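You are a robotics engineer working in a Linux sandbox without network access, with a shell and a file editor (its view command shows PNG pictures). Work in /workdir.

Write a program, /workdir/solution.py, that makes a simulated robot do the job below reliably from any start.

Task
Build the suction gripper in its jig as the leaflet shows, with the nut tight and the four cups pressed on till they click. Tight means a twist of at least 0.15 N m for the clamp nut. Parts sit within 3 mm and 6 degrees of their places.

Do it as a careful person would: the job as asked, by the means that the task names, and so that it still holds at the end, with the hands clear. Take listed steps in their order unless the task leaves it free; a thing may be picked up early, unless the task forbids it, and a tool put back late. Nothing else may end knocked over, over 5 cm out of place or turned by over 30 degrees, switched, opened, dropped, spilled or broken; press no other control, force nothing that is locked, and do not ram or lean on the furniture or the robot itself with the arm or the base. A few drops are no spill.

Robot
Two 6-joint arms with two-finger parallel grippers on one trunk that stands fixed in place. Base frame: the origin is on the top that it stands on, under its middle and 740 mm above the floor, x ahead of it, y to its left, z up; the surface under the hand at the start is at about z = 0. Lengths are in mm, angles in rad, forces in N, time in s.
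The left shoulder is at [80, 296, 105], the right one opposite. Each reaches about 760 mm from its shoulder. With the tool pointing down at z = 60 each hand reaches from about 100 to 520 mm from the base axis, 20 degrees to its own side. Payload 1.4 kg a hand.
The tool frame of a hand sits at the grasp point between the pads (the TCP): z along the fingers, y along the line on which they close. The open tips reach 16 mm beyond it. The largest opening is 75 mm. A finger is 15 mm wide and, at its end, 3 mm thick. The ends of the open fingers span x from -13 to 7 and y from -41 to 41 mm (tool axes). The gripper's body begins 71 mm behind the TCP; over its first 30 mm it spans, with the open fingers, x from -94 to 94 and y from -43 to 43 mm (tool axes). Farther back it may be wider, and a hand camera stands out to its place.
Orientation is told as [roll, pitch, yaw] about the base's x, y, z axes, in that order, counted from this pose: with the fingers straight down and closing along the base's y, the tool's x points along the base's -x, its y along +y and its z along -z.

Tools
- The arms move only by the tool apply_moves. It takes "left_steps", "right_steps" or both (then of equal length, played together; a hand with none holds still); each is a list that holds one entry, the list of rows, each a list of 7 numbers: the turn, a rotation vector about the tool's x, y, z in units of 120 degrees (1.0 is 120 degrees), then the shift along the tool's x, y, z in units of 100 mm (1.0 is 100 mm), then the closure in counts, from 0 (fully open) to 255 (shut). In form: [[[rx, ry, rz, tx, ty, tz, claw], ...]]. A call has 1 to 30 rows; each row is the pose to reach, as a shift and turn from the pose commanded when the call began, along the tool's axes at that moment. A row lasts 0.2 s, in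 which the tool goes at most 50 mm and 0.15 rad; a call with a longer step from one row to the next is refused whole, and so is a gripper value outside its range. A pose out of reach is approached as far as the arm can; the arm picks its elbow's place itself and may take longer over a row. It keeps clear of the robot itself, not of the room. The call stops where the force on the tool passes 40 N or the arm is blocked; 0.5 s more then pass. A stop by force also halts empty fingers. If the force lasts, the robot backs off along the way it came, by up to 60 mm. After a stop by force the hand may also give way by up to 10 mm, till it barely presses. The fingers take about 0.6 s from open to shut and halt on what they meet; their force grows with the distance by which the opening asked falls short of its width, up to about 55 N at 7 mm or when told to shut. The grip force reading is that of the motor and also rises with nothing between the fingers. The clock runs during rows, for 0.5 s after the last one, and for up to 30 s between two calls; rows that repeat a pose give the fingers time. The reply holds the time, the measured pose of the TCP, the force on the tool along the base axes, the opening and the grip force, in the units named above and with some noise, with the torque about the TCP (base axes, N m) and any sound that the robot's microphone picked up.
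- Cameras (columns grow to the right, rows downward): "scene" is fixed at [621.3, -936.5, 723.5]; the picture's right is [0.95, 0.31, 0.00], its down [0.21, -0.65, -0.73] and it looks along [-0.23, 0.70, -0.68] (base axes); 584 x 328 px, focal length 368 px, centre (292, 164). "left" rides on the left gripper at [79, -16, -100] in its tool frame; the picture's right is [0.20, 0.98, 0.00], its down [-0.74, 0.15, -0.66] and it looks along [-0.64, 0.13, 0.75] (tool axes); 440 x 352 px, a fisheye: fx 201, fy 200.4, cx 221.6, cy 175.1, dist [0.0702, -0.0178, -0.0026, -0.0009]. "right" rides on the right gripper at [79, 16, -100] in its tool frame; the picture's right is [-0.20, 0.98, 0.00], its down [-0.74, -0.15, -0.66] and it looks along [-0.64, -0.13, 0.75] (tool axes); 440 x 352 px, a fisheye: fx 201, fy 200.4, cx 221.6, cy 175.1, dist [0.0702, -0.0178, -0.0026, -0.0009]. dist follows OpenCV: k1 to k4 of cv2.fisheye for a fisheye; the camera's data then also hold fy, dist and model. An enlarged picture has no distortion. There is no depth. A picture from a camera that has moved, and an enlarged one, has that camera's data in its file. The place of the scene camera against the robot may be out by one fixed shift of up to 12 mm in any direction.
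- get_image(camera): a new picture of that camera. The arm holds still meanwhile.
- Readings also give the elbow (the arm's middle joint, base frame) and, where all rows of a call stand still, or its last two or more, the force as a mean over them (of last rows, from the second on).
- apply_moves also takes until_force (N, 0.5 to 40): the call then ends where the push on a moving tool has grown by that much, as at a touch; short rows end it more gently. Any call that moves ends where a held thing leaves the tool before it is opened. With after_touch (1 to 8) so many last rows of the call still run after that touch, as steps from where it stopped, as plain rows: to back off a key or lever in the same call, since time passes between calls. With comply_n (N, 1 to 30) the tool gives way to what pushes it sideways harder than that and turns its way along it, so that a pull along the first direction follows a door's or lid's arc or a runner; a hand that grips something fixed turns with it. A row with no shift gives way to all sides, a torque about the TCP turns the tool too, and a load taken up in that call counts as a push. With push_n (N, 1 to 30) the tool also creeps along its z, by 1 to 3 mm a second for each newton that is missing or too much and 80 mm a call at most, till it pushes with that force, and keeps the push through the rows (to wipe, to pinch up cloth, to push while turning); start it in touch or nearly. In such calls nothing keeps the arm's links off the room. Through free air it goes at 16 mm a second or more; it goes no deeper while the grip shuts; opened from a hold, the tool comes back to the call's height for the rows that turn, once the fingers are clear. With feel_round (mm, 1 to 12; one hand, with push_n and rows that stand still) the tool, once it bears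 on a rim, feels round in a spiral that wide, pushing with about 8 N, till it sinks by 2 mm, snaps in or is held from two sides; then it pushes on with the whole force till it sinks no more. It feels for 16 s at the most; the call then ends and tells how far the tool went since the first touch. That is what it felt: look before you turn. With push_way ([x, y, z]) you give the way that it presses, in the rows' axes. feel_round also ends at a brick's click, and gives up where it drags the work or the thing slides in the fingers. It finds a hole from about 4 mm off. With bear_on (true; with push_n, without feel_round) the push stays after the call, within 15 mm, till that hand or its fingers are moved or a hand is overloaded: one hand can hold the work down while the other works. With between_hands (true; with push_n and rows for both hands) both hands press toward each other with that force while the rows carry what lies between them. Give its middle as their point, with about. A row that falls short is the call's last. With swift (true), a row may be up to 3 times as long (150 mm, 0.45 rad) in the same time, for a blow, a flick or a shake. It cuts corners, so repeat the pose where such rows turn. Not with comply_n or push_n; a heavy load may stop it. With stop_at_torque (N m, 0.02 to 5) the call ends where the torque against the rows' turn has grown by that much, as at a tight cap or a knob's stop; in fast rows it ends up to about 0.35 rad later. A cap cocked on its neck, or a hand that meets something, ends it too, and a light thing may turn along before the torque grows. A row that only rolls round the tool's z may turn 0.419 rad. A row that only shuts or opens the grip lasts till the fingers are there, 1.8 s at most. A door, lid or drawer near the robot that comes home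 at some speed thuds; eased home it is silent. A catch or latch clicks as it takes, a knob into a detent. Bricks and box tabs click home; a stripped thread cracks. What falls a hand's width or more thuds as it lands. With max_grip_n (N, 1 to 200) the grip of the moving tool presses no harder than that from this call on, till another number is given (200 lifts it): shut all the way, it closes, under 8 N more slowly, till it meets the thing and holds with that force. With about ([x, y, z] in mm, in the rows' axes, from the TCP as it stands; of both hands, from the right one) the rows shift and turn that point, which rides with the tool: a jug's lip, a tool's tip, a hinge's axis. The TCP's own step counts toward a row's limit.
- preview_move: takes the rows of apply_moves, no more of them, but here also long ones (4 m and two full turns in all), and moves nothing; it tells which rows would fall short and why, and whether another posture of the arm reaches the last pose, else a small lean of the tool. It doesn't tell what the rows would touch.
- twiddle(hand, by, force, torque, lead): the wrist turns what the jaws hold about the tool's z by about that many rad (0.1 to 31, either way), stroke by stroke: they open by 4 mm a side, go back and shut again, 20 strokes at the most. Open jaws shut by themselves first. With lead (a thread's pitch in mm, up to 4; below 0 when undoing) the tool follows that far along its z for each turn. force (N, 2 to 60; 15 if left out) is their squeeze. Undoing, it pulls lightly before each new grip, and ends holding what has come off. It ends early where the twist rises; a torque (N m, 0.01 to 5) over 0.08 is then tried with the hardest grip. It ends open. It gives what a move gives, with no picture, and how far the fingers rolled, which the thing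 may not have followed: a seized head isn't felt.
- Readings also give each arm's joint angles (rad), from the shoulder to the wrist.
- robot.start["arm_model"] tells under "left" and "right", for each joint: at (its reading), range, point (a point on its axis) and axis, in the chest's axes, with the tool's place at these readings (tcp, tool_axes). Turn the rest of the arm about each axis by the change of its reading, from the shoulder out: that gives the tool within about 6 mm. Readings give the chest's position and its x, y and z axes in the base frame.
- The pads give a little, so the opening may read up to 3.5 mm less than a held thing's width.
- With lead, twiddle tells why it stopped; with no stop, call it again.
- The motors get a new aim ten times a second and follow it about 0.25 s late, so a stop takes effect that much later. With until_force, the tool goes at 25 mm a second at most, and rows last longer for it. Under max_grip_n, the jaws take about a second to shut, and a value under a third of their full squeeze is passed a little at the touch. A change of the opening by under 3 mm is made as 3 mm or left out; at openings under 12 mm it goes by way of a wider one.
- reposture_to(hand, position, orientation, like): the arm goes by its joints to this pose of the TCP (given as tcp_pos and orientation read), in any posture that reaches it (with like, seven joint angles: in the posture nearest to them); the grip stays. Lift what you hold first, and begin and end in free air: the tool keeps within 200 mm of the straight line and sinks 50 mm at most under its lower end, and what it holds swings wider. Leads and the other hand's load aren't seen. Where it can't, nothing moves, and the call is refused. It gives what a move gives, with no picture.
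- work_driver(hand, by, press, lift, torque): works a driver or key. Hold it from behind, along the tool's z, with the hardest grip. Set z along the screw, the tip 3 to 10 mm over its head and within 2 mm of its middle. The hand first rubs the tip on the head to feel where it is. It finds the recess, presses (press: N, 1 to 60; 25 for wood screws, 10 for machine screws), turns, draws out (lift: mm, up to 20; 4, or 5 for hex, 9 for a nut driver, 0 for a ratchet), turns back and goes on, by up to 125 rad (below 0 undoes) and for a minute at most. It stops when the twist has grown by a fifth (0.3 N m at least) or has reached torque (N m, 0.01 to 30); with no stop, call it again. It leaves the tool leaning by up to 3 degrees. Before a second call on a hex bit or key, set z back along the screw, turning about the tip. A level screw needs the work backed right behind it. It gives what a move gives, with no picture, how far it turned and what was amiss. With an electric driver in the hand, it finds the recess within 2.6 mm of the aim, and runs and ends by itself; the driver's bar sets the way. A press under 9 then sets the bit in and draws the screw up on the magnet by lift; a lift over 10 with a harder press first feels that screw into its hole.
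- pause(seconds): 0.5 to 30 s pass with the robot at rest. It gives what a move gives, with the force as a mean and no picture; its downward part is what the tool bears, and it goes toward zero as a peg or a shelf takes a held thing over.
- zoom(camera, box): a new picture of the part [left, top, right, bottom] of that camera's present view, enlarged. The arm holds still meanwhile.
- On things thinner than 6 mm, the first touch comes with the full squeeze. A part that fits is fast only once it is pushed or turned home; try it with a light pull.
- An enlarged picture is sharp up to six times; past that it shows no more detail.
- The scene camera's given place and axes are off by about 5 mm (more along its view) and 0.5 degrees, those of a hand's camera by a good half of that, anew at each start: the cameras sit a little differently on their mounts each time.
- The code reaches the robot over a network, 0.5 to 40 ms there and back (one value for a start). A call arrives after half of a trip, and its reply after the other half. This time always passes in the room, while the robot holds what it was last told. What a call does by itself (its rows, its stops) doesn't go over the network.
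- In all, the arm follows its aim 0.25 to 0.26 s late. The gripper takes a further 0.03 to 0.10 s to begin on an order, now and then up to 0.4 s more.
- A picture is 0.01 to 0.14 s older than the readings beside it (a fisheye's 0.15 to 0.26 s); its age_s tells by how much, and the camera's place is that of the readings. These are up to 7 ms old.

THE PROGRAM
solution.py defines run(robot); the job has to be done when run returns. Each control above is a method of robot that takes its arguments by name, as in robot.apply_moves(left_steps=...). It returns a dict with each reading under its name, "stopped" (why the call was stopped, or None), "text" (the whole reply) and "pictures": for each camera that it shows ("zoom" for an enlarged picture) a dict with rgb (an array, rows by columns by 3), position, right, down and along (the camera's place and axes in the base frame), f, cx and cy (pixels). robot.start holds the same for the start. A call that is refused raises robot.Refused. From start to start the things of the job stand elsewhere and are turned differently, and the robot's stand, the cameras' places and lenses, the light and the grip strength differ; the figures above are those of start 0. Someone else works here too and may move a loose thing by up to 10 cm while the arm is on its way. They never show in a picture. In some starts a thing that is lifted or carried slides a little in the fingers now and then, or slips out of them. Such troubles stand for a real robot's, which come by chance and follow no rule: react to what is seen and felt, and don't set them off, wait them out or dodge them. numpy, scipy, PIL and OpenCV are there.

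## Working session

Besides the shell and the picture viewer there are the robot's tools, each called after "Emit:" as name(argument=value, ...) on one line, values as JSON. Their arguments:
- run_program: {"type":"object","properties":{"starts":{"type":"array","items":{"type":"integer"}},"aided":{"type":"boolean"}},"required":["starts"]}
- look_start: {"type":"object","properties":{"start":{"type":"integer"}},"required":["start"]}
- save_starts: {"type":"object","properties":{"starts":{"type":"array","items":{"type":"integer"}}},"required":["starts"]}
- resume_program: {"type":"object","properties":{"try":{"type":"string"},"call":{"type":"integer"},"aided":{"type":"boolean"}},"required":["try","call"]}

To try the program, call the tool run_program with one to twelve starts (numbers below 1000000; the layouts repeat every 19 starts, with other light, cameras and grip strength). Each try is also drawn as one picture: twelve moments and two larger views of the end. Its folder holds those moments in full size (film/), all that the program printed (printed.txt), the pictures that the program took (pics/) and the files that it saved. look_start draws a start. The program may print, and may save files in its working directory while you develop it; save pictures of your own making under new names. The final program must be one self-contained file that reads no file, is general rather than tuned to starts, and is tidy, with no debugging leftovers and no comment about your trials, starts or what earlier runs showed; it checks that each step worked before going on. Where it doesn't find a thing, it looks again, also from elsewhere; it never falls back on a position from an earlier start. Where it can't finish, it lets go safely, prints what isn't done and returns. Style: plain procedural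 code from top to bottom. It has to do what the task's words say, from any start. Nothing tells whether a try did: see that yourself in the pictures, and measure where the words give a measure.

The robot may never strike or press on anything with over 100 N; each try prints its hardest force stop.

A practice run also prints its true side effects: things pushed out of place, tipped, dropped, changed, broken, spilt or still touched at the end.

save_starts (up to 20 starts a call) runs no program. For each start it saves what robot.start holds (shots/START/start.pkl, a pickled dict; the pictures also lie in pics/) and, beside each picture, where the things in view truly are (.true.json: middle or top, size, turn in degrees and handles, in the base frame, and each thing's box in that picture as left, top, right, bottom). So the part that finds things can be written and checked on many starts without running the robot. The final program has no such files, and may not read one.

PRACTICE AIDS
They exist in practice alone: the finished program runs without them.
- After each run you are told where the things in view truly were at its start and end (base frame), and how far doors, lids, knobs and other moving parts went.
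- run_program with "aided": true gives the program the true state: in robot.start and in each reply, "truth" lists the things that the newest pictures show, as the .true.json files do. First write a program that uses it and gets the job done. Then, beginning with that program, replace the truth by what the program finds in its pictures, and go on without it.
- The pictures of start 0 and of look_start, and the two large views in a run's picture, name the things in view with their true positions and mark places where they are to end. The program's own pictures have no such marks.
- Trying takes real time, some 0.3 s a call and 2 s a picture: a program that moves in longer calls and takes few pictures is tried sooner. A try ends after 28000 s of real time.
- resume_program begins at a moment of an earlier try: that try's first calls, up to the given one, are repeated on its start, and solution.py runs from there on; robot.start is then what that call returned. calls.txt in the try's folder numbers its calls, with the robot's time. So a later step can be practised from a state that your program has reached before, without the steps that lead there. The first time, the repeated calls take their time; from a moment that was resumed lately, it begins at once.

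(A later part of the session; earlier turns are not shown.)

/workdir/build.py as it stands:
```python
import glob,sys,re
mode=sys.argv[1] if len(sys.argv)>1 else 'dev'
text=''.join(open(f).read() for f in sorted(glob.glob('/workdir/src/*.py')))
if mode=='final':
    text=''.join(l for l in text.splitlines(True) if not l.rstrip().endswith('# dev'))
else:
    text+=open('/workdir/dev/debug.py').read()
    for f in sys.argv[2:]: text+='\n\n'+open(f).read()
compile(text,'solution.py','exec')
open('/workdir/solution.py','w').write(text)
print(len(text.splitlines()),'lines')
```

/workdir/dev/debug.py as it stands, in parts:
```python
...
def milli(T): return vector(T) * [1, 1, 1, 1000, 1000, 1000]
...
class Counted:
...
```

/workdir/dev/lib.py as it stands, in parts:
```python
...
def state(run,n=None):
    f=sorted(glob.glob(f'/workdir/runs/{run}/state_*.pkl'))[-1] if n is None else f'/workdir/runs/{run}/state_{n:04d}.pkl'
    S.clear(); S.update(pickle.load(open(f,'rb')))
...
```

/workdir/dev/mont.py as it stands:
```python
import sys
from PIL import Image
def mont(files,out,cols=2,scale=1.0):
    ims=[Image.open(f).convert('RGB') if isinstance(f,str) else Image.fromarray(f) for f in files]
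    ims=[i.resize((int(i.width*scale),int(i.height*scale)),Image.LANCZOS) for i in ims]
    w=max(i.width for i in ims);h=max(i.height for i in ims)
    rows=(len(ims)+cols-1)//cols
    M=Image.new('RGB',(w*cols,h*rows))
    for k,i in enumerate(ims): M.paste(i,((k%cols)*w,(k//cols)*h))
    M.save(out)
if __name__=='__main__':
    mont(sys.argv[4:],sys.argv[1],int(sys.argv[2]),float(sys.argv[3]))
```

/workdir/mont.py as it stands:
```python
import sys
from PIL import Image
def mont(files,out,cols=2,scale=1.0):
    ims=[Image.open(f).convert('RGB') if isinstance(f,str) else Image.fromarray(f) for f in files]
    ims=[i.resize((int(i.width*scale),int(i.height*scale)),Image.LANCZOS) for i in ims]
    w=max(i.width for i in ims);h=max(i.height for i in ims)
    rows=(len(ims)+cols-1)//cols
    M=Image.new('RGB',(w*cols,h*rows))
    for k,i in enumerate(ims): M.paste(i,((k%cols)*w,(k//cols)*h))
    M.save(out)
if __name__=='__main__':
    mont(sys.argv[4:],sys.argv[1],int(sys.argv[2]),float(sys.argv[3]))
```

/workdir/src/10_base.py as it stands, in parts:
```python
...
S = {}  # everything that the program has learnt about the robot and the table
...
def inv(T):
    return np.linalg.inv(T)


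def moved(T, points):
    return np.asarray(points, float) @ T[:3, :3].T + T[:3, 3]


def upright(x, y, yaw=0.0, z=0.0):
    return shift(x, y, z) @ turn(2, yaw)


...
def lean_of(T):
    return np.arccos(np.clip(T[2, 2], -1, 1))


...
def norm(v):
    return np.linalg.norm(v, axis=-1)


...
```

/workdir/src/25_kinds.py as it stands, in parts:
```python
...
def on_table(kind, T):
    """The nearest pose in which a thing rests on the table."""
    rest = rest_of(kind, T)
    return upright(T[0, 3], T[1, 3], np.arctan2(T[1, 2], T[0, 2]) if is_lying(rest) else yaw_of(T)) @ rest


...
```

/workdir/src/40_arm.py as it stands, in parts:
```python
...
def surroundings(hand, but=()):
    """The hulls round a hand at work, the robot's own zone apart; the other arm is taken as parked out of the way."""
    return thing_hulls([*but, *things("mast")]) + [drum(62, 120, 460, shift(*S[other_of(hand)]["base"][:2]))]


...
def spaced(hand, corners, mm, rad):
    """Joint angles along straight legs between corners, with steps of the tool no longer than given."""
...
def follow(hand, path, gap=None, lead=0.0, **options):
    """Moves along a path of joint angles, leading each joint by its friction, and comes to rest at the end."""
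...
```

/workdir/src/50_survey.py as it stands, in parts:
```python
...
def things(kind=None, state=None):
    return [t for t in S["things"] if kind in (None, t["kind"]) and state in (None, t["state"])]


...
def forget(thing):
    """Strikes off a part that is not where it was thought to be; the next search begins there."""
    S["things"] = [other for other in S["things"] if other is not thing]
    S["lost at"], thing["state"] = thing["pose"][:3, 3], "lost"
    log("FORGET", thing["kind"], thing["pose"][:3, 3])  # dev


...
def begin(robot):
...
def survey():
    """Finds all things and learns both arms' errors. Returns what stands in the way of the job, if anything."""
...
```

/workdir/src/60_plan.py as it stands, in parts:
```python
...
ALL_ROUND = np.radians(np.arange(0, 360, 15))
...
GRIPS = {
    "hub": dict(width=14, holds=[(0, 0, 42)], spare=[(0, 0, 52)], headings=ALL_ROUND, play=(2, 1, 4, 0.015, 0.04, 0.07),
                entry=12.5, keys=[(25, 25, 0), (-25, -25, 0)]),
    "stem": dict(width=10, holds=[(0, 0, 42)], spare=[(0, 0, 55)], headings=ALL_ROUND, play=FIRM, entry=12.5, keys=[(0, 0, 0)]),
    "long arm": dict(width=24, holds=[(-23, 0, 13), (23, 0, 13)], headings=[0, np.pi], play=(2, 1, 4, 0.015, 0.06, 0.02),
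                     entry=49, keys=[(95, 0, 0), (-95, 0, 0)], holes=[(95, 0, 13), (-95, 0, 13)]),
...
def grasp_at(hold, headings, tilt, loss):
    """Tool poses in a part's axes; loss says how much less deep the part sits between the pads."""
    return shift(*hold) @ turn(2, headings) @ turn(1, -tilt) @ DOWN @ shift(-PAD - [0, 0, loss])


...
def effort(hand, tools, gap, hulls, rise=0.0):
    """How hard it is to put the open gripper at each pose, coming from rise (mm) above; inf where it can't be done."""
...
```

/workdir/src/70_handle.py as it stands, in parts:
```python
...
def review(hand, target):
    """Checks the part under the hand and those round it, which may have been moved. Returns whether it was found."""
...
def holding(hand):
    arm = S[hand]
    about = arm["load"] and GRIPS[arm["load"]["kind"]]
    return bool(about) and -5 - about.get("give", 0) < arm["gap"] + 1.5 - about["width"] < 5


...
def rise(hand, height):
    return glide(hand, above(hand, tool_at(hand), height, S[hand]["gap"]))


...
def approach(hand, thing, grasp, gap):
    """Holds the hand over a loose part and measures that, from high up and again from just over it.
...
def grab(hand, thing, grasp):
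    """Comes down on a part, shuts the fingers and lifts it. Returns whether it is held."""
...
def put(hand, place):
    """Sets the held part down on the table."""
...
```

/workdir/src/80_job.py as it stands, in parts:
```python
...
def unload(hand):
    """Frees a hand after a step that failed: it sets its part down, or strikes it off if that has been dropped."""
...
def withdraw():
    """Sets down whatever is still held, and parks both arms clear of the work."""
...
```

```bash
cd /workdir && for d in runs/0[34][0-9]_start*; do [ -f $d/log.txt ] || continue; grep -A3 "held thing left" $d/log.txt | grep "FORGET" | sed 's/  */ /g' | cut -d' ' -f4- | while read l; do echo "$(basename $d) $l :: $(tail -1 $d/printed.txt | cut -c1-50)"; done; done | cut -c1-130; cat dev/t_push.py
```

```text
040_start197 FORGET long arm [376.59 15.56 190.19] :: The gripper is built.
043_start220 #330 FORGET ejector [ 597.97 -164.55 170.37] :: Not done: these parts are not in place: ejector, n
043_start221 #97 FORGET hub [328.7 19.22 222.78] :: The gripper is built.
046_start235 #253 FORGET short arm [ 444.99 -202.81 178.71] :: Not done: these parts are not in place: short arm,
046_start237 #218 FORGET stem [408.22 -96.45 175.87] :: The gripper is built.
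def far(kind):
    return max(things(kind, "loose"), key=lambda t: min(norm(t["pose"][:2, 3] - S[h]["base"][:2]) for h in HANDS))
def tell(name, thing, before):
    now = things(thing["kind"], "loose")
    ok = any(t is thing for t in now)
    print(name, thing["kind"], before.round().astype(int), "->", thing["pose"][:2, 3].round().astype(int) if ok else "lost", round(np.degrees(lean_of(thing["pose"]))))
def run(robot):
    robot = Counted(robot)
    begin(robot)
    print(survey())
    rng = np.random.default_rng(int(abs(robot.start["left_tcp_pos"][0]) * 10))
    thing = far("cup"); before = thing["pose"][:2, 3].copy()
    if norm(before - S["right"]["base"][:2]) > 700:
        for _ in range(3):
            step = plan(thing, seats()[-1][1])
            if step and approach(step[0], thing, step[1], wide_gap("cup")) and grab(step[0], thing, step[1]):
                put(step[0], step[2]); tell("tip grip", thing, before); break
    for kind in ("ejector", "cup", "nut", "spring"):
        thing = far(kind); before = thing["pose"][:2, 3].copy()
        checkpoint("rake " + kind)
        if rake(thing):
            if thing["state"] == "loose": measure(S["working"], thing)
            tell("rake", thing, before)
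        else: print("no rake", kind)
        search([kind])
    for kind in ("cup", "stem", "nut"):
        thing = far(kind); step = plan(thing, [s for k, s in seats() if k == kind][0])
        if step and approach(step[0], thing, step[1], wide_gap(kind)) and grab(step[0], thing, step[1]):
            hand = step[0]; arm = S[hand]
            for _ in range(400):
                a, r = rng.uniform(-0.6, 0.4), rng.uniform(540, 640)
                place = upright(*(arm["base"][:2] + r * np.array([np.cos(a), np.sin(a)])), rng.uniform(0, 6.3))
                T = shift(0, 0, 45) @ place @ turn(1, 1.1) @ inv(arm["grip"])
                if clearance(place[None], load_balls(kind, np.eye(4)), all_hulls(), 60.)[0][0] > 50 and table_room(place[None, :3, 3])[0] > -20 and effort(hand, T, 75, surroundings(hand)) < 8 and go_to(hand, angles_for(hand, T)):
                    break
            else:
                unload(hand); continue
            log("DROP", kind, (tool_at(hand) @ arm["grip"])[:3, 3])
            set_gap(hand, 75); set_gap(hand, 0); unload(hand); search([kind])
            thing = things(kind, "loose")[-1]; before = thing["pose"][:2, 3].copy(); print("lies at", round(np.degrees(lean_of(thing["pose"]))), end=" ")
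            if rake(thing):
                if thing["state"] == "loose": measure(S["working"], thing)
                tell("push", thing, before)
            else: print("no push", kind)
            search([kind])
    withdraw()
```

```bash
cd /workdir && n=0; for d in runs/0[34][0-9]_start*; do [ -f $d/log.txt ] || continue; c=$(grep -c "checkpoint held" $d/log.txt); grep -q "before 0" $d/log.txt && echo "$(basename $d) $c $(grep -A1 "UNLOAD" $d/log.txt | grep UNLOAD | awk '{if ($NF<3) printf "%s ", $(NF-1)}') $(grep -c 'NOT HELD' $d/log.txt)"; done | awk '{n++; s+=$2; if (NF>3 || $NF>0) print} END {print n, "runs", s, "carries"}'
```

```text
037_start52 17  1
040_start196 17  1
040_start197 19 arm  0
040_start207 19  1
041_start198 19  1
043_start220 10 ejector  1
043_start221 22 hub  1
046_start235 7 arm  0
046_start237 20 stem  0
046_start240 19  1
47 runs 786 carries
```

```bash
cd /workdir && cat > /tmp/a.py <<'E'
exec(open('/workdir/dev/lib.py').read())
for run,n in (('046_start240',680),('045_start234',None),('046_start227',None)):
    state(run,n)
    S['things']=[t for t in S['things'] if t['kind'] in ('jig','mast')]
    heads=np.radians(np.arange(-12,13,3))
    for g in ((22,52,0),(31,57,0)):
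        tools=grasp_at((0,0,g[0]),heads,np.radians(g[1]),g[2])
        rs=np.arange(640,730,1.)
        cost=effort('right',np.array([upright(60+r,-300) for r in rs])[:,None]@tools,57,[])
        print(run,g,[int(rs[c<np.inf].max(initial=0)) for c in cost.T])
E
python3 /tmp/a.py
```

```text
046_start240 (22, 52, 0) [680, 682, 683, 684, 684, 684, 683, 682, 680]
046_start240 (31, 57, 0) [696, 698, 699, 700, 701, 700, 700, 699, 697]
045_start234 (22, 52, 0) [694, 696, 697, 697, 697, 697, 696, 695, 693]
045_start234 (31, 57, 0) [711, 712, 713, 714, 714, 713, 712, 711, 709]
046_start227 (22, 52, 0) [685, 687, 688, 688, 689, 688, 687, 686, 684]
046_start227 (31, 57, 0) [702, 703, 704, 705, 705, 705, 704, 703, 701]
```

```bash
cd /workdir && cat > dev/t_tip.py <<'E'
def run(robot):
    robot = Counted(robot)
    begin(robot)
    print(survey())
    hand = "right"
    trials = [(7.5, 5), (9, 5), (10.5, 5), (7.5, 9), (9, 9), (12, 5), (7.5, 18), (9, 18)]
    for cup in sorted(things("cup"), key=lambda t: -norm(t["pose"][:2, 3] - S[hand]["base"][:2])):
        while trials and cup["state"] == "loose" and lean_of(cup["pose"]) < 0.1:
            loss, squeeze = trials[0]
            tools = np.array([grasp_at((0, 0, 31), ALL_ROUND, np.radians(t), loss) for t in (57, 58, 59, 60)]).reshape(-1, 4, 4)
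            cost = effort(hand, on_table("cup", cup["pose"]) @ tools, 57, surroundings(hand, [cup]))
            if cost.min() == np.inf: break
            grasp = tools[cost.argmin()]
            GRIPS["cup"]["squeeze"] = squeeze
            if not approach(hand, cup, grasp, 57): continue
            if lean_of(cup["pose"]) > 0.1: break
            trials.pop(0); place = on_table("cup", cup["pose"])
            ok = grab(hand, cup, grasp)
            print("loss", loss, "squeeze", squeeze, "r", round(norm(place[:2, 3] - S[hand]["base"][:2])), "held", ok, S[hand]["gap"], moved(S[hand]["grip"], [0, 0, 30]).round(1), end=" ")
            if ok:
                q = S[hand]["q"]; rise(hand, 50); follow(hand, spaced(hand, [S[hand]["q"], S[hand]["q"] + [0.3, -0.3, 0.3, 0, 0, 0], S[hand]["q"]], 38, 0.115))
                print("after", S[hand]["gap"], end=" ")
                if holding(hand):
                    g = S[hand]["grip"].copy(); put(hand, place); print("slid", milli(inv(g) @ S[hand]["grip"]).round(), end=" ")
                if S[hand]["load"]: unload(hand)
            print()
            if cup["state"] == "loose": review(hand, cup) or forget(cup)
    withdraw()
E
python3 build.py dev dev/t_tip.py
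```

```text
2396 lines
```

Emit:
run_program(starts=[226,228])

```text
start 226: the program ran to its end; ended at 357 s after 205 calls; force stops 0; side effects: none; picture: runs/047_start226/film.png
truly, at the start (base frame, mm): square hub middle [201.0, -40.0, 35.0], turned 69.0 degrees; long arm middle [324.0, 6.0, 8.0], turned -40.0 degrees; short arm middle [345.0, -442.0, 11.0], turned -107.0 degrees; vacuum ejector middle [487.0, -413.0, 11.0], turned -152.0 degrees; cup stem middle [285.0, -63.0, 36.0], turned -65.0 degrees; coil spring middle [415.0, -3.0, 12.0], turned -96.0 degrees; cup stem middle [127.0, 84.0, 36.0], turned -66.0 degrees; coil spring middle [50.0, 91.0, 12.0], turned 84.0 degrees; cup stem middle [174.0, -241.0, 36.0], turned -29.0 degrees; coil spring middle [260.0, 153.0, 12.0], turned -96.0 degrees; cup stem middle [164.0, 62.0, 36.0], turned 97.0 degrees; coil spring middle [59.0, 144.0, 12.0], turned 60.0 degrees; clamp nut middle [278.0, -323.0, 9.0], turned -50.0 degrees; suction cup middle [604.0, -389.0, 16.0], turned 147.0 degrees; suction cup middle [716.0, -501.0, 16.0], turned 44.0 degrees; suction cup middle [701.0, -382.0, 16.0], turned -10.0 degrees
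truly, at the end (base frame, mm): square hub middle [201.0, -40.0, 35.0], turned 69.0 degrees; long arm middle [324.0, 6.0, 8.0], turned -40.0 degrees; short arm middle [345.0, -442.0, 11.0], turned -107.0 degrees; vacuum ejector middle [487.0, -413.0, 11.0], turned -152.0 degrees; cup stem middle [285.0, -63.0, 36.0], turned -65.0 degrees; coil spring middle [415.0, -3.0, 12.0], turned -96.0 degrees; cup stem middle [127.0, 84.0, 36.0], turned -66.0 degrees; coil spring middle [50.0, 91.0, 12.0], turned 84.0 degrees; cup stem middle [174.0, -241.0, 36.0], turned -29.0 degrees; coil spring middle [260.0, 153.0, 12.0], turned -96.0 degrees; cup stem middle [164.0, 62.0, 36.0], turned 97.0 degrees; coil spring middle [59.0, 144.0, 12.0], turned 60.0 degrees; clamp nut middle [278.0, -323.0, 9.0], turned -50.0 degrees; suction cup middle [623.0, -412.0, 17.0], turned -121.0 degrees; suction cup middle [742.0, -405.0, 15.0], turned 110.0 degrees; suction cup middle [705.0, -391.0, 16.0], turned -15.0 degrees
None
loss 7.5 squeeze 5 r 703 held True 32.5 [-0.4  0.  15.8] after 0.0 
loss 9 squeeze 5 r 662 held False 57.1 [ 2.1  0.  16.5] 
loss 10.5 squeeze 5 r 672 held False 57.1 [ 7.9 -0.  18.2] 
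loss 7.5 squeeze 9 r 582 held False 57.6 [ 2.   0.  14.6] 
loss 9 squeeze 9 r 583 held False 57.3 [ 9.7  0.  14.3] 
loss 12 squeeze 5 r 569 held False 57.4 [ 0.7  0.  19.4]

start 228: the program ran to its end; ended at 455 s after 273 calls; force stops 0; side effects: none; picture: runs/047_start228/film.png
truly, at the start (base frame, mm): square hub middle [162.0, -117.0, 35.0], turned -34.0 degrees; long arm middle [363.0, -3.0, 8.0], turned -36.0 degrees; short arm middle [590.0, -234.0, 11.0], turned 49.0 degrees; vacuum ejector middle [471.0, -349.0, 11.0], turned 50.0 degrees; cup stem middle [56.0, 81.0, 36.0], turned -105.0 degrees; coil spring middle [485.0, -137.0, 12.0], turned 60.0 degrees; cup stem middle [537.0, -258.0, 36.0], turned 105.0 degrees; coil spring middle [167.0, -193.0, 12.0], turned -180.0 degrees; cup stem middle [377.0, 142.0, 36.0], turned -15.0 degrees; coil spring middle [94.0, -60.0, 12.0], turned -48.0 degrees; cup stem middle [166.0, 111.0, 36.0], turned -2.0 degrees; coil spring middle [224.0, 133.0, 12.0], turned 84.0 degrees; clamp nut middle [606.0, -361.0, 9.0], turned 109.0 degrees; suction cup middle [680.0, -397.0, 16.0], turned -111.0 degrees; suction cup middle [493.0, -555.0, 16.0], turned 179.0 degrees; suction cup middle [705.0, -495.0, 16.0], turned -164.0 degrees
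truly, at the end (base frame, mm): square hub middle [162.0, -117.0, 35.0], turned -34.0 degrees; long arm middle [363.0, -3.0, 8.0], turned -36.0 degrees; short arm middle [590.0, -234.0, 11.0], turned 49.0 degrees; vacuum ejector middle [471.0, -349.0, 11.0], turned 50.0 degrees; cup stem middle [56.0, 81.0, 36.0], turned -105.0 degrees; coil spring middle [485.0, -137.0, 12.0], turned 60.0 degrees; cup stem middle [537.0, -258.0, 36.0], turned 105.0 degrees; coil spring middle [167.0, -193.0, 12.0], turned -180.0 degrees; cup stem middle [377.0, 142.0, 36.0], turned -15.0 degrees; coil spring middle [94.0, -60.0, 12.0], turned -48.0 degrees; cup stem middle [166.0, 111.0, 36.0], turned -2.0 degrees; coil spring middle [224.0, 133.0, 12.0], turned 84.0 degrees; clamp nut middle [606.0, -361.0, 9.0], turned 109.0 degrees; suction cup middle [704.0, -398.0, 15.0], turned -104.0 degrees; suction cup middle [495.0, -555.0, 15.0], turned 172.0 degrees; suction cup middle [703.0, -500.0, 15.0], turned -178.0 degrees
None
loss 7.5 squeeze 5 r 665 held False 57.1 [ 1.5 -0.  15.6] 
loss 9 squeeze 5 r 667 held False 57.3 [ 9.4  0.  14.4] 
loss 10.5 squeeze 5 r 619 held False 56.9 [-0.3 -0.  17.5] 
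loss 7.5 squeeze 9 r 621 held True 32.3 [-3.8  0.  12.6] after 32.3 slid [ 0. -0.  0. -0. -0. -0.] 
loss 9 squeeze 9 r 620 held True 30.0 [-4.2 -0.  13.7] after 30.0 slid [ 0.  0. -0.  0.  0.  0.] 
loss 12 squeeze 5 r 622 held False 57.3 [ 0.9 -0.  20.1] 
loss 7.5 squeeze 18 r 494 held False 57.1 [ 8.7 -0.  13.5] 
loss 9 squeeze 18 r 384 held False 57.5 [10.9 -0.  15.5]
```

```bash
cd /workdir && python3 build.py dev && wc -l solution.py src/* && cat build.py
```

```text
2366 lines
  2366 solution.py
   134 src/10_base.py
    72 src/20_shapes.py
   138 src/25_kinds.py
   174 src/30_vision.py
   191 src/35_find.py
   392 src/40_arm.py
   437 src/50_survey.py
   183 src/60_plan.py
   420 src/70_handle.py
    65 src/75_fasten.py
   118 src/80_job.py
  4690 total
import glob,sys,re
mode=sys.argv[1] if len(sys.argv)>1 else 'dev'
text=''.join(open(f).read() for f in sorted(glob.glob('/workdir/src/*.py')))
if mode=='final':
    text=''.join(l for l in text.splitlines(True) if not l.rstrip().endswith('# dev'))
else:
    text+=open('/workdir/dev/debug.py').read()
    for f in sys.argv[2:]: text+='\n\n'+open(f).read()
compile(text,'solution.py','exec')
open('/workdir/solution.py','w').write(text)
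print(len(text.splitlines()),'lines')
```

```bash
cd /workdir && cat src/10_base* src/20_shapes* src/25_kinds*
```

```text
import contextlib
import itertools
import re

import cv2
import numpy as np
from scipy import ndimage
from scipy.optimize import least_squares
from scipy.spatial.transform import Rotation

HANDS = ("left", "right")
S = {}  # everything that the program has learnt about the robot and the table


# ---------------------------------------------------------------- geometry

def shift(x, y=0.0, z=0.0):
    T = np.eye(4)
    T[:3, 3] = x if np.ndim(x) else (x, y, z)
    return T


def turn(axis, angle):
    """Rotation about axis 0, 1 or 2; angle may be an array."""
    angle = np.asarray(angle, float)
    T = np.zeros(angle.shape + (4, 4))
    i, j = (axis + 1) % 3, (axis + 2) % 3
    T[..., axis, axis] = T[..., 3, 3] = 1
    T[..., i, i] = T[..., j, j] = np.cos(angle)
    T[..., j, i] = np.sin(angle)
    T[..., i, j] = -np.sin(angle)
    return T


def motion(v):
    """Pose from a shift (mm) and a rotation vector (rad)."""
    T = shift(v[:3])
    T[:3, :3] = cv2.Rodrigues(np.array(v[3:], float))[0]
    return T


def vector(T):
    return np.r_[T[:3, 3], Rotation.from_matrix(T[:3, :3]).as_rotvec()]


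def inv(T):
    return np.linalg.inv(T)


def moved(T, points):
    return np.asarray(points, float) @ T[:3, :3].T + T[:3, 3]


def upright(x, y, yaw=0.0, z=0.0):
    return shift(x, y, z) @ turn(2, yaw)


def yaw_of(T):
    return np.arctan2(-T[0, 1], T[1, 1])


def lean_of(T):
    return np.arccos(np.clip(T[2, 2], -1, 1))


def wrap(angle, period=2 * np.pi):
    return (angle + period / 2) % period - period / 2


def norm(v):
    return np.linalg.norm(v, axis=-1)


def unit(v):
    return v / (norm(v)[..., None] + 1e-12)


def between(A, B, part):
    """The pose that lies this part of the straight way from A to B."""
    return A @ motion(part * vector(inv(A) @ B))


# -------------------------------------------------------------- kinematics

DOWN = np.diag([-1.0, 1.0, -1.0, 1.0])
AXES = (2, 1, 1, 1, 0, 2)
LINKS = ((20, 0, 0), (0, 0, 264), (-60, 0, 245), (0, 0, 74), (0, 0, 0), (44, 0, 166.2))
Q_LOW = np.array([-2.5, -1.5, 0.45, -1.50, -1.45, -1.99])
Q_HIGH = np.array([2.5, 2.0, 2.95, 1.50, 1.45, 1.99])


def link_frames(hand, q):
    """The frame at the far end of each link; the last one is the tool's."""
    q = np.asarray(q, float)
    T, frames = shift(S[hand]["base"]), []
    for j in range(6):
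        T = T @ turn(AXES[j], q[..., j]) @ shift(*LINKS[j])
        frames.append(T)
    return frames


def forward(hand, q):
    return link_frames(hand, q)[-1]


def inverse(hand, T):
    """Joint angles for a tool pose, or for many; NaN where it is too far."""
    R = T[..., :3, :3]
    wrist = T[..., :3, 3] - R @ np.array(LINKS[5]) - S[hand]["base"]
    swing = np.arctan2(wrist[..., 1], wrist[..., 0])
    M = turn(2, -swing)[..., :3, :3] @ R
    pitch = np.arctan2(M[..., 0, 2], M[..., 2, 2]) % (2 * np.pi)
    r = np.hypot(wrist[..., 0], wrist[..., 1]) - LINKS[0][0] - LINKS[3][2] * np.sin(pitch)
    z = wrist[..., 2] - LINKS[3][2] * np.cos(pitch)
    upper, fore = LINKS[1][2], np.hypot(LINKS[2][0], LINKS[2][2])
    with np.errstate(invalid="ignore"):
        bend = np.arccos((r * r + z * z - upper ** 2 - fore ** 2) / (2 * upper * fore))
    shoulder = np.arctan2(r, z) - np.arctan2(fore * np.sin(bend), upper + fore * np.cos(bend))
    elbow = bend + np.arctan2(-LINKS[2][0], LINKS[2][2])
    return np.stack([swing, shoulder, elbow, pitch - shoulder - elbow,
                     -np.arcsin(np.clip(M[..., 1, 2], -1, 1)),
                     np.arctan2(M[..., 1, 0], M[..., 1, 1])], -1)


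def in_range(q, margin=0.0):
    return np.all((q >= Q_LOW + margin) & (q <= Q_HIGH - margin), axis=-1)


def jacobian(hand, q):
    """Shift (mm) and turn (rad) of the TCP in base axes for each rad of a joint."""
    frames = [shift(S[hand]["base"])] + link_frames(hand, q)
    axes = np.array([frames[j + 1][:3, AXES[j]] for j in range(6)])
    levers = np.array([frames[6][:3, 3] - frames[j][:3, 3] for j in range(6)])
    return np.vstack([np.cross(axes, levers).T, axes.T])


# ------------------------------------------------------------------ shapes
# A shape is a list of convex solids, each with the colour it has in soft light.

WHITE, TABLE, BLACK, STEEL = (165, 165, 158), (78, 80, 82), (30, 30, 31), (135, 136, 137)
BRASS, ORANGE, BLUE, RED = (115, 85, 20), (150, 72, 22), (15, 55, 115), (112, 16, 12)
FINGER, DARK, GREEN, LIME = (45, 45, 45), (60, 60, 60), (35, 85, 50), (125, 145, 15)


def solid(low, high, colour, frame=np.eye(4), step=2.5, marks=3, sunk=0.0, sharp=True):
    """The solid between two anticlockwise rings of corners, with points along its edges.

    marks says which edges count: none (0), those of the lower ring (1), or all (3).
    sunk says how much lower they truly lie, as at the foot of a chamfer. Unless they are sharp, they show only in silhouette.
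    """
    low, high = moved(frame, low), moved(frame, high)
    n = len(low)
    nxt = np.roll(np.arange(n), -1)
    sides = unit(np.cross(high[nxt] - low, high - low[nxt]))
    caps = [unit(np.cross(ring - ring.mean(0), ring[nxt] - ring.mean(0)).sum(0)) for ring in (low, high)]
    normals = np.vstack([sides, -caps[0], caps[1]])
    corners = np.vstack([low, high])
    edges = []
    for i in range(n):
        for a, b, face in ((low[i], low[nxt[i]], n), (high[i], high[nxt[i]], n + 1), (low[i], high[i], (i - 1) % n))[:marks]:
            count = max(1, round(norm(b - a) / step))
            edges += [np.r_[a + (b - a) * (k + 0.5) / count, unit(b - a), normals[i], normals[face], sunk]
                      for k in range(count)]
    middle = (corners.min(0) + corners.max(0)) / 2
    return dict(normals=normals, offsets=(corners @ normals.T).max(0), corners=corners, middle=middle,
                radius=norm(corners - middle).max(), colour=np.array(colour, float), sharp=sharp,
                edges=np.array(edges).reshape(-1, 13))


def placed(shape, T):
    """A shape moved into other axes."""
    R = T[:3, :3].T
    return [dict(part, normals=part["normals"] @ R, offsets=part["offsets"] + part["normals"] @ R @ T[:3, 3],
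                 corners=moved(T, part["corners"]), middle=moved(T, part["middle"]),
                 edges=np.c_[moved(T, part["edges"][:, :3]), (part["edges"][:, 3:12].reshape(-1, 3) @ R).reshape(-1, 9),
                             part["edges"][:, 12]])
            for part in shape]


def ring(radius, z, x=0.0, y=0.0, n=28):
    a = (np.arange(n) + 0.5) * 2 * np.pi / n
    return np.c_[x + radius * np.cos(a), y + radius * np.sin(a), np.full(n, float(z))]


def oblong(x0, x1, y0, y1, z, rounding=0.0):
    points = []
    for k, (x, y) in enumerate(((x1, y1), (x0, y1), (x0, y0), (x1, y0))):
        centre = np.array([x, y]) - rounding * np.sign([x - (x0 + x1) / 2, y - (y0 + y1) / 2])
        for a in (k + np.linspace(0, 1, 4 if rounding else 1)) * np.pi / 2:
            points.append([*(centre + rounding * np.array([np.cos(a), np.sin(a)])), z])
    return np.array(points)


def block(x0, x1, y0, y1, z0, z1, colour, rounding=0.0, **more):
    return [solid(oblong(x0, x1, y0, y1, z0, rounding), oblong(x0, x1, y0, y1, z1, rounding), colour, **more)]


def turned(profile, colour, x=0.0, y=0.0, n=28, **more):
    """A round body from its (radius, height) profile."""
    return [solid(ring(r0, z0, x, y, n), ring(r1, z1, x, y, n), colour, **more)
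            for (r0, z0), (r1, z1) in zip(profile, profile[1:]) if z1 > z0]


def bore(radius, z, colour, x=0.0, y=0.0, shade=0.4, sunk=0.0):
    """The mouth of a hole, as a dark disc."""
    return turned([(radius, z), (radius, z + 0.02)], shade * np.array(colour), x, y, n=20, marks=1, step=1.5, sunk=sunk)


def across(profile, colour, z, n=20):
    """A round body that lies along x at height z."""
    return turned(profile, colour, n=n, frame=shift(0, 0, z) @ turn(1, np.pi / 2))


def hull(x0, x1, y0, y1, z0, z1, rounding=0.0, frame=np.eye(4)):
    """A box with rounded upright edges, for keeping clear of: its pose, half sizes and rounding."""
    low, high = np.array([x0, y0, z0], float), np.array([x1, y1, z1], float)
    return frame @ shift((low + high) / 2), (high - low) / 2, rounding


def drum(radius, z0, z1, frame=np.eye(4)):
    return hull(-radius, radius, -radius, radius, z0, z1, radius, frame)


def filled(hulls, margin=0.0):
    """Hulls as a shape that can hide other things."""
    return [s for T, (x, y, z), rounding in hulls
            for s in block(-x - margin, x + margin, -y - margin, y + margin, -z - margin, z + margin, FINGER,
                           0.9 * rounding, frame=T, marks=0)]


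def fingers(gap):
    """Both fingers in the tool's axes, from their back edge, front edge, recess and thickness at each depth."""
    shape = []
    for side in (1, -1):
        cuts = [oblong(back, front, *sorted((side * (gap / 2 + recess), side * (gap / 2 + thick))), z)
                for z, back, front, recess, thick in FINGER_CUTS]
        shape += [solid(low, high, FINGER, step=1.5, marks=3 * (k < 3)) for k, (high, low) in enumerate(zip(cuts, cuts[1:]))]
    return shape + block(-94, 10, -70, 70, -101, -64, FINGER, marks=0)


FINGER_CUTS = ((16, 1, 5.5, 0, 1.5), (13.5, -7, 7, 0, 2), (-12, -28, 7, 0, 6.5), (-42, -45, 7, 1.8, 19), (-64, -58, 7, 2, 30))
SEATS = ((95, 0), (-95, 0), (0, 60), (0, -60))
FLOOR = 10.5  # height of the bottom of the jig's holes
SHEET = shift(0, -96, 0) @ turn(0, 1.082)  # the leaflet's face on its stand
PRINT = ((-197, 52, 274, 293, 6), (-190, -112, 195, 236, 4), (-88, -12, 195, 236, 2), (15, 88, 195, 236, 2), (115, 188, 195, 243, 2),
         (120, 183, 217, 243, 4), (-188, -112, 102, 140, 2), (-180, -125, 117, 150, 4), (-66, -39, 124, 149, 9), (-98, -15, 93, 126, 4),
         (3, 82, 93, 120, 4), (115, 188, 102, 145, 3), (-182, -120, 15, 60, 3), (-72, 18, 16, 62, 8), (76, 180, 5, 75, 5),
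         (78, 175, 32, 47, 5))  # the patches of ink on it: left, right, bottom, top, darkness
COIL = np.array([[7 * np.cos(2 * np.pi * t), 7 * np.sin(2 * np.pi * t), 1 + 5.5 * np.clip(t, 0, 4)] for t in np.arange(-0.5, 5, 0.05)])
MAST = shift(0, 0, 85) @ turn(1, -0.3)

# tint: the map in which a kind stands out; middle: a point well inside it; size: its radius seen from above;
# folds: how often it fits onto itself in one turn (0 for a round thing); rough: how blurred its outline is (mm);
# falls: the leans (degrees) at which it may come to rest if it falls over.
KINDS = {
    "jig": dict(
        tint="light", middle=(0, 0, 23), size=140, folds=2, hulls=[hull(-120, 120, -82, 82, 0, 23, 10)],
        shape=block(-120, 120, -82, 82, FLOOR, 23, WHITE, 10, step=6) + block(-120, 120, -82, 82, 0, FLOOR, BLACK, 10, marks=0)
        + block(-25.4, 25.4, -25.4, 25.4, 23, 23.02, DARK, marks=1, sunk=1)
        + [s for x, y in SEATS for s in bore(9.4, 23, WHITE, x, y, sunk=0.9)]),
    "leaflet": dict(hulls=[hull(-210, 210, 0, 300, -120, 0, frame=SHEET)], shape=block(-210, 210, 0, 297, -1, 0, WHITE, frame=SHEET, step=8)),
    "wall": dict(hulls=[hull(-2000, 2000, 0, 900, -800, 1500)], shape=[]),
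    "tray": dict(
        tint="green", middle=(0, 0, 20), size=60, folds=4, rough=1.6, hulls=[hull(-52, 52, -52, 52, 0, 26, 14), drum(36, 0, 72)],
        shape=block(-47.7, 47.7, -47.7, 47.7, 0, 23, GREEN, 8, step=4, sharp=False)
        + turned([(33.8 * np.sin(a), 35.3 - 33.8 * np.cos(a)) for a in np.linspace(0.9, 2.9, 6)], LIME, n=16, step=8, sharp=False)),
    "mast": dict(
        tint="light", middle=(0, 0, 30), size=55, folds=0,
        hulls=[drum(60, 0, 42), drum(45, 0, 110), drum(30, 0, 900, MAST)], shape=turned([(55, 0), (55, 38)], STEEL)),
    "hub": dict(
        tint="light", middle=(0, 0, 22), size=35, folds=4, falls=(90, 114.5), hulls=[hull(-25, 25, -25, 25, 0, 22), drum(7, 0, 69)],
        shape=block(-24.9, 24.9, -24.9, 24.9, 0.4, 21.7, STEEL)
        + turned([(7, 21.7), (7, 57.5), (4.6, 58.4), (4, 58.4), (4, 67.7), (3, 69)], STEEL, step=1.5)),
    "stem": dict(
        tint="brass", middle=(0, 0, 16), size=9, folds=0, falls=(90, 96), hulls=[drum(9, 0, 22), drum(5, 0, 71)],
        shape=turned([(8.2, 0), (9, 0.8), (9, 21.9), (5, 21.9), (5, 61.4), (4, 62.4), (4, 69.9), (2.9, 71)], BRASS, step=1.5)),
    "long arm": dict(
        tint="blue", middle=(0, 0, 12), size=110, folds=2, hulls=[hull(-110, 110, -12, 12, 0, 16)],
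        shape=block(-110, -12.5, -12, 12, 0, 16, BLUE) + block(12.5, 110, -12, 12, 0, 16, BLUE)
        + block(-12.5, 12.5, -12, 12, 0, 8, BLUE) + bore(7.9, 8, BLUE) + bore(5.7, 16, BLUE, 95) + bore(5.7, 16, BLUE, -95)),
    "short arm": dict(
        tint="red", middle=(0, 0, 12), size=76, folds=2, hulls=[hull(-12, 12, -75, 75, 0, 16), hull(-3, 3, -20, 20, 0, 22)],
        shape=block(-12, 12, -75, -12.5, 0, 16, RED) + block(-12, 12, 12.5, 75, 0, 16, RED)
        + block(-12, 12, -12.5, 12.5, 8, 16, RED) + bore(7.9, 16, RED) + bore(5.7, 16, RED, 0, 60) + bore(5.7, 16, RED, 0, -60)
        + [s for y in (17, -17) for s in turned([(2.5, 16), (2.5, 22)], STEEL, 0, y, n=10, marks=0)]),
    "ejector": dict(
        tint="dark", middle=(0, 0, 14), size=30, folds=1, hulls=[hull(-15, 15, -24, 24, 0, 22), hull(-29, 38, -8, 8, 3, 19)],
        shape=block(-14.9, 14.9, -24, 24, 0, 22, BLACK, 3) + across([(5, 15), (5, 17)], STEEL, 11)
        + across([(7, 17), (8, 18), (8, 36.9), (7, 37.9)], WHITE, 11)
        + across([(5.5, -26), (5.5, -15)], BRASS, 11) + across([(5.5, -29), (5.5, -26)], BLUE, 11)
        + bore(7.5, 22, BLACK) + bore(3, 22, BLACK, 0, 17) + bore(3, 22, BLACK, 0, -17)),
    "nut": dict(
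        tint="brass", middle=(0, 0, 12), size=15, folds=0, rough=1.3, falls=(90, 180), hulls=[drum(15, 0, 18)],
        shape=turned([(7.4, 0), (7.4, 5), (15.05, 5), (15.05, 17), (14.1, 18)], BRASS, step=1.5)
        + bore(4.3, 18, BRASS, sunk=0.7) + bore(4.3, -0.02, BRASS, sunk=-0.7)),
    "spring": dict(
        tint="busy", middle=(0, 0, 12), size=8, folds=0, rough=1.0, falls=(90,), hulls=[drum(8, 0, 24)],
        shape=turned([(7.8, 0.5), (7.8, 23.3)], STEEL, step=1.5) + bore(6, 23.3, STEEL, shade=0.6)),
    "cup": dict(
        tint="orange", middle=(0, 0, 22), size=20, folds=0, falls=(67, 79, 180), hulls=[drum(20, 10, 31), drum(10, 0, 31)],
        shape=turned([(10, 0), (10, 10), (17, 14.6), (17, 15.2), (11.3, 20), (20, 30), (20, 30.8)], ORANGE, step=1.5, sharp=False)),
}


def tipped(kind, lean):
    """A thing's pose when it touches the table and leans toward x."""
    corners = moved(turn(1, lean), np.vstack([part["corners"] for part in KINDS[kind]["shape"]]))
    return shift(0, 0, -corners[:, 2].min()) @ turn(1, lean)


def rests_of(kind):
    """The ways in which a thing can rest on the table; in the first it stands as it should."""
    return [np.eye(4)] + [tipped(kind, np.radians(lean)) for lean in KINDS[kind].get("falls", ())]


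def rest_of(kind, T):
    return min(rests_of(kind), key=lambda rest: abs(lean_of(rest) - lean_of(T)))


def is_lying(T):
    return 0.4 < lean_of(T) < 2.8


def on_table(kind, T):
    """The nearest pose in which a thing rests on the table."""
    rest = rest_of(kind, T)
    return upright(T[0, 3], T[1, 3], np.arctan2(T[1, 2], T[0, 2]) if is_lying(rest) else yaw_of(T)) @ rest


def twins(kind, T):
    """All the poses in which a part is the same as at T."""
    folds = KINDS[kind]["folds"] or 24
    return T @ turn(2, np.arange(folds) * 2 * np.pi / folds)


def nearest_twin(kind, T, like):
    """Of the poses in which a thing looks the same as at T, the one nearest to another."""
    spin, folds = yaw_of(inv(T) @ like), KINDS[kind]["folds"]
    return T @ turn(2, spin - wrap(spin, 2 * np.pi / folds) if folds else spin)


def corners_of(kind, T):
    signs = np.array(list(itertools.product((-1, 1), repeat=3)))
    return np.vstack([moved(T @ frame, signs * half) for frame, half, _ in KINDS[kind]["hulls"]])
```

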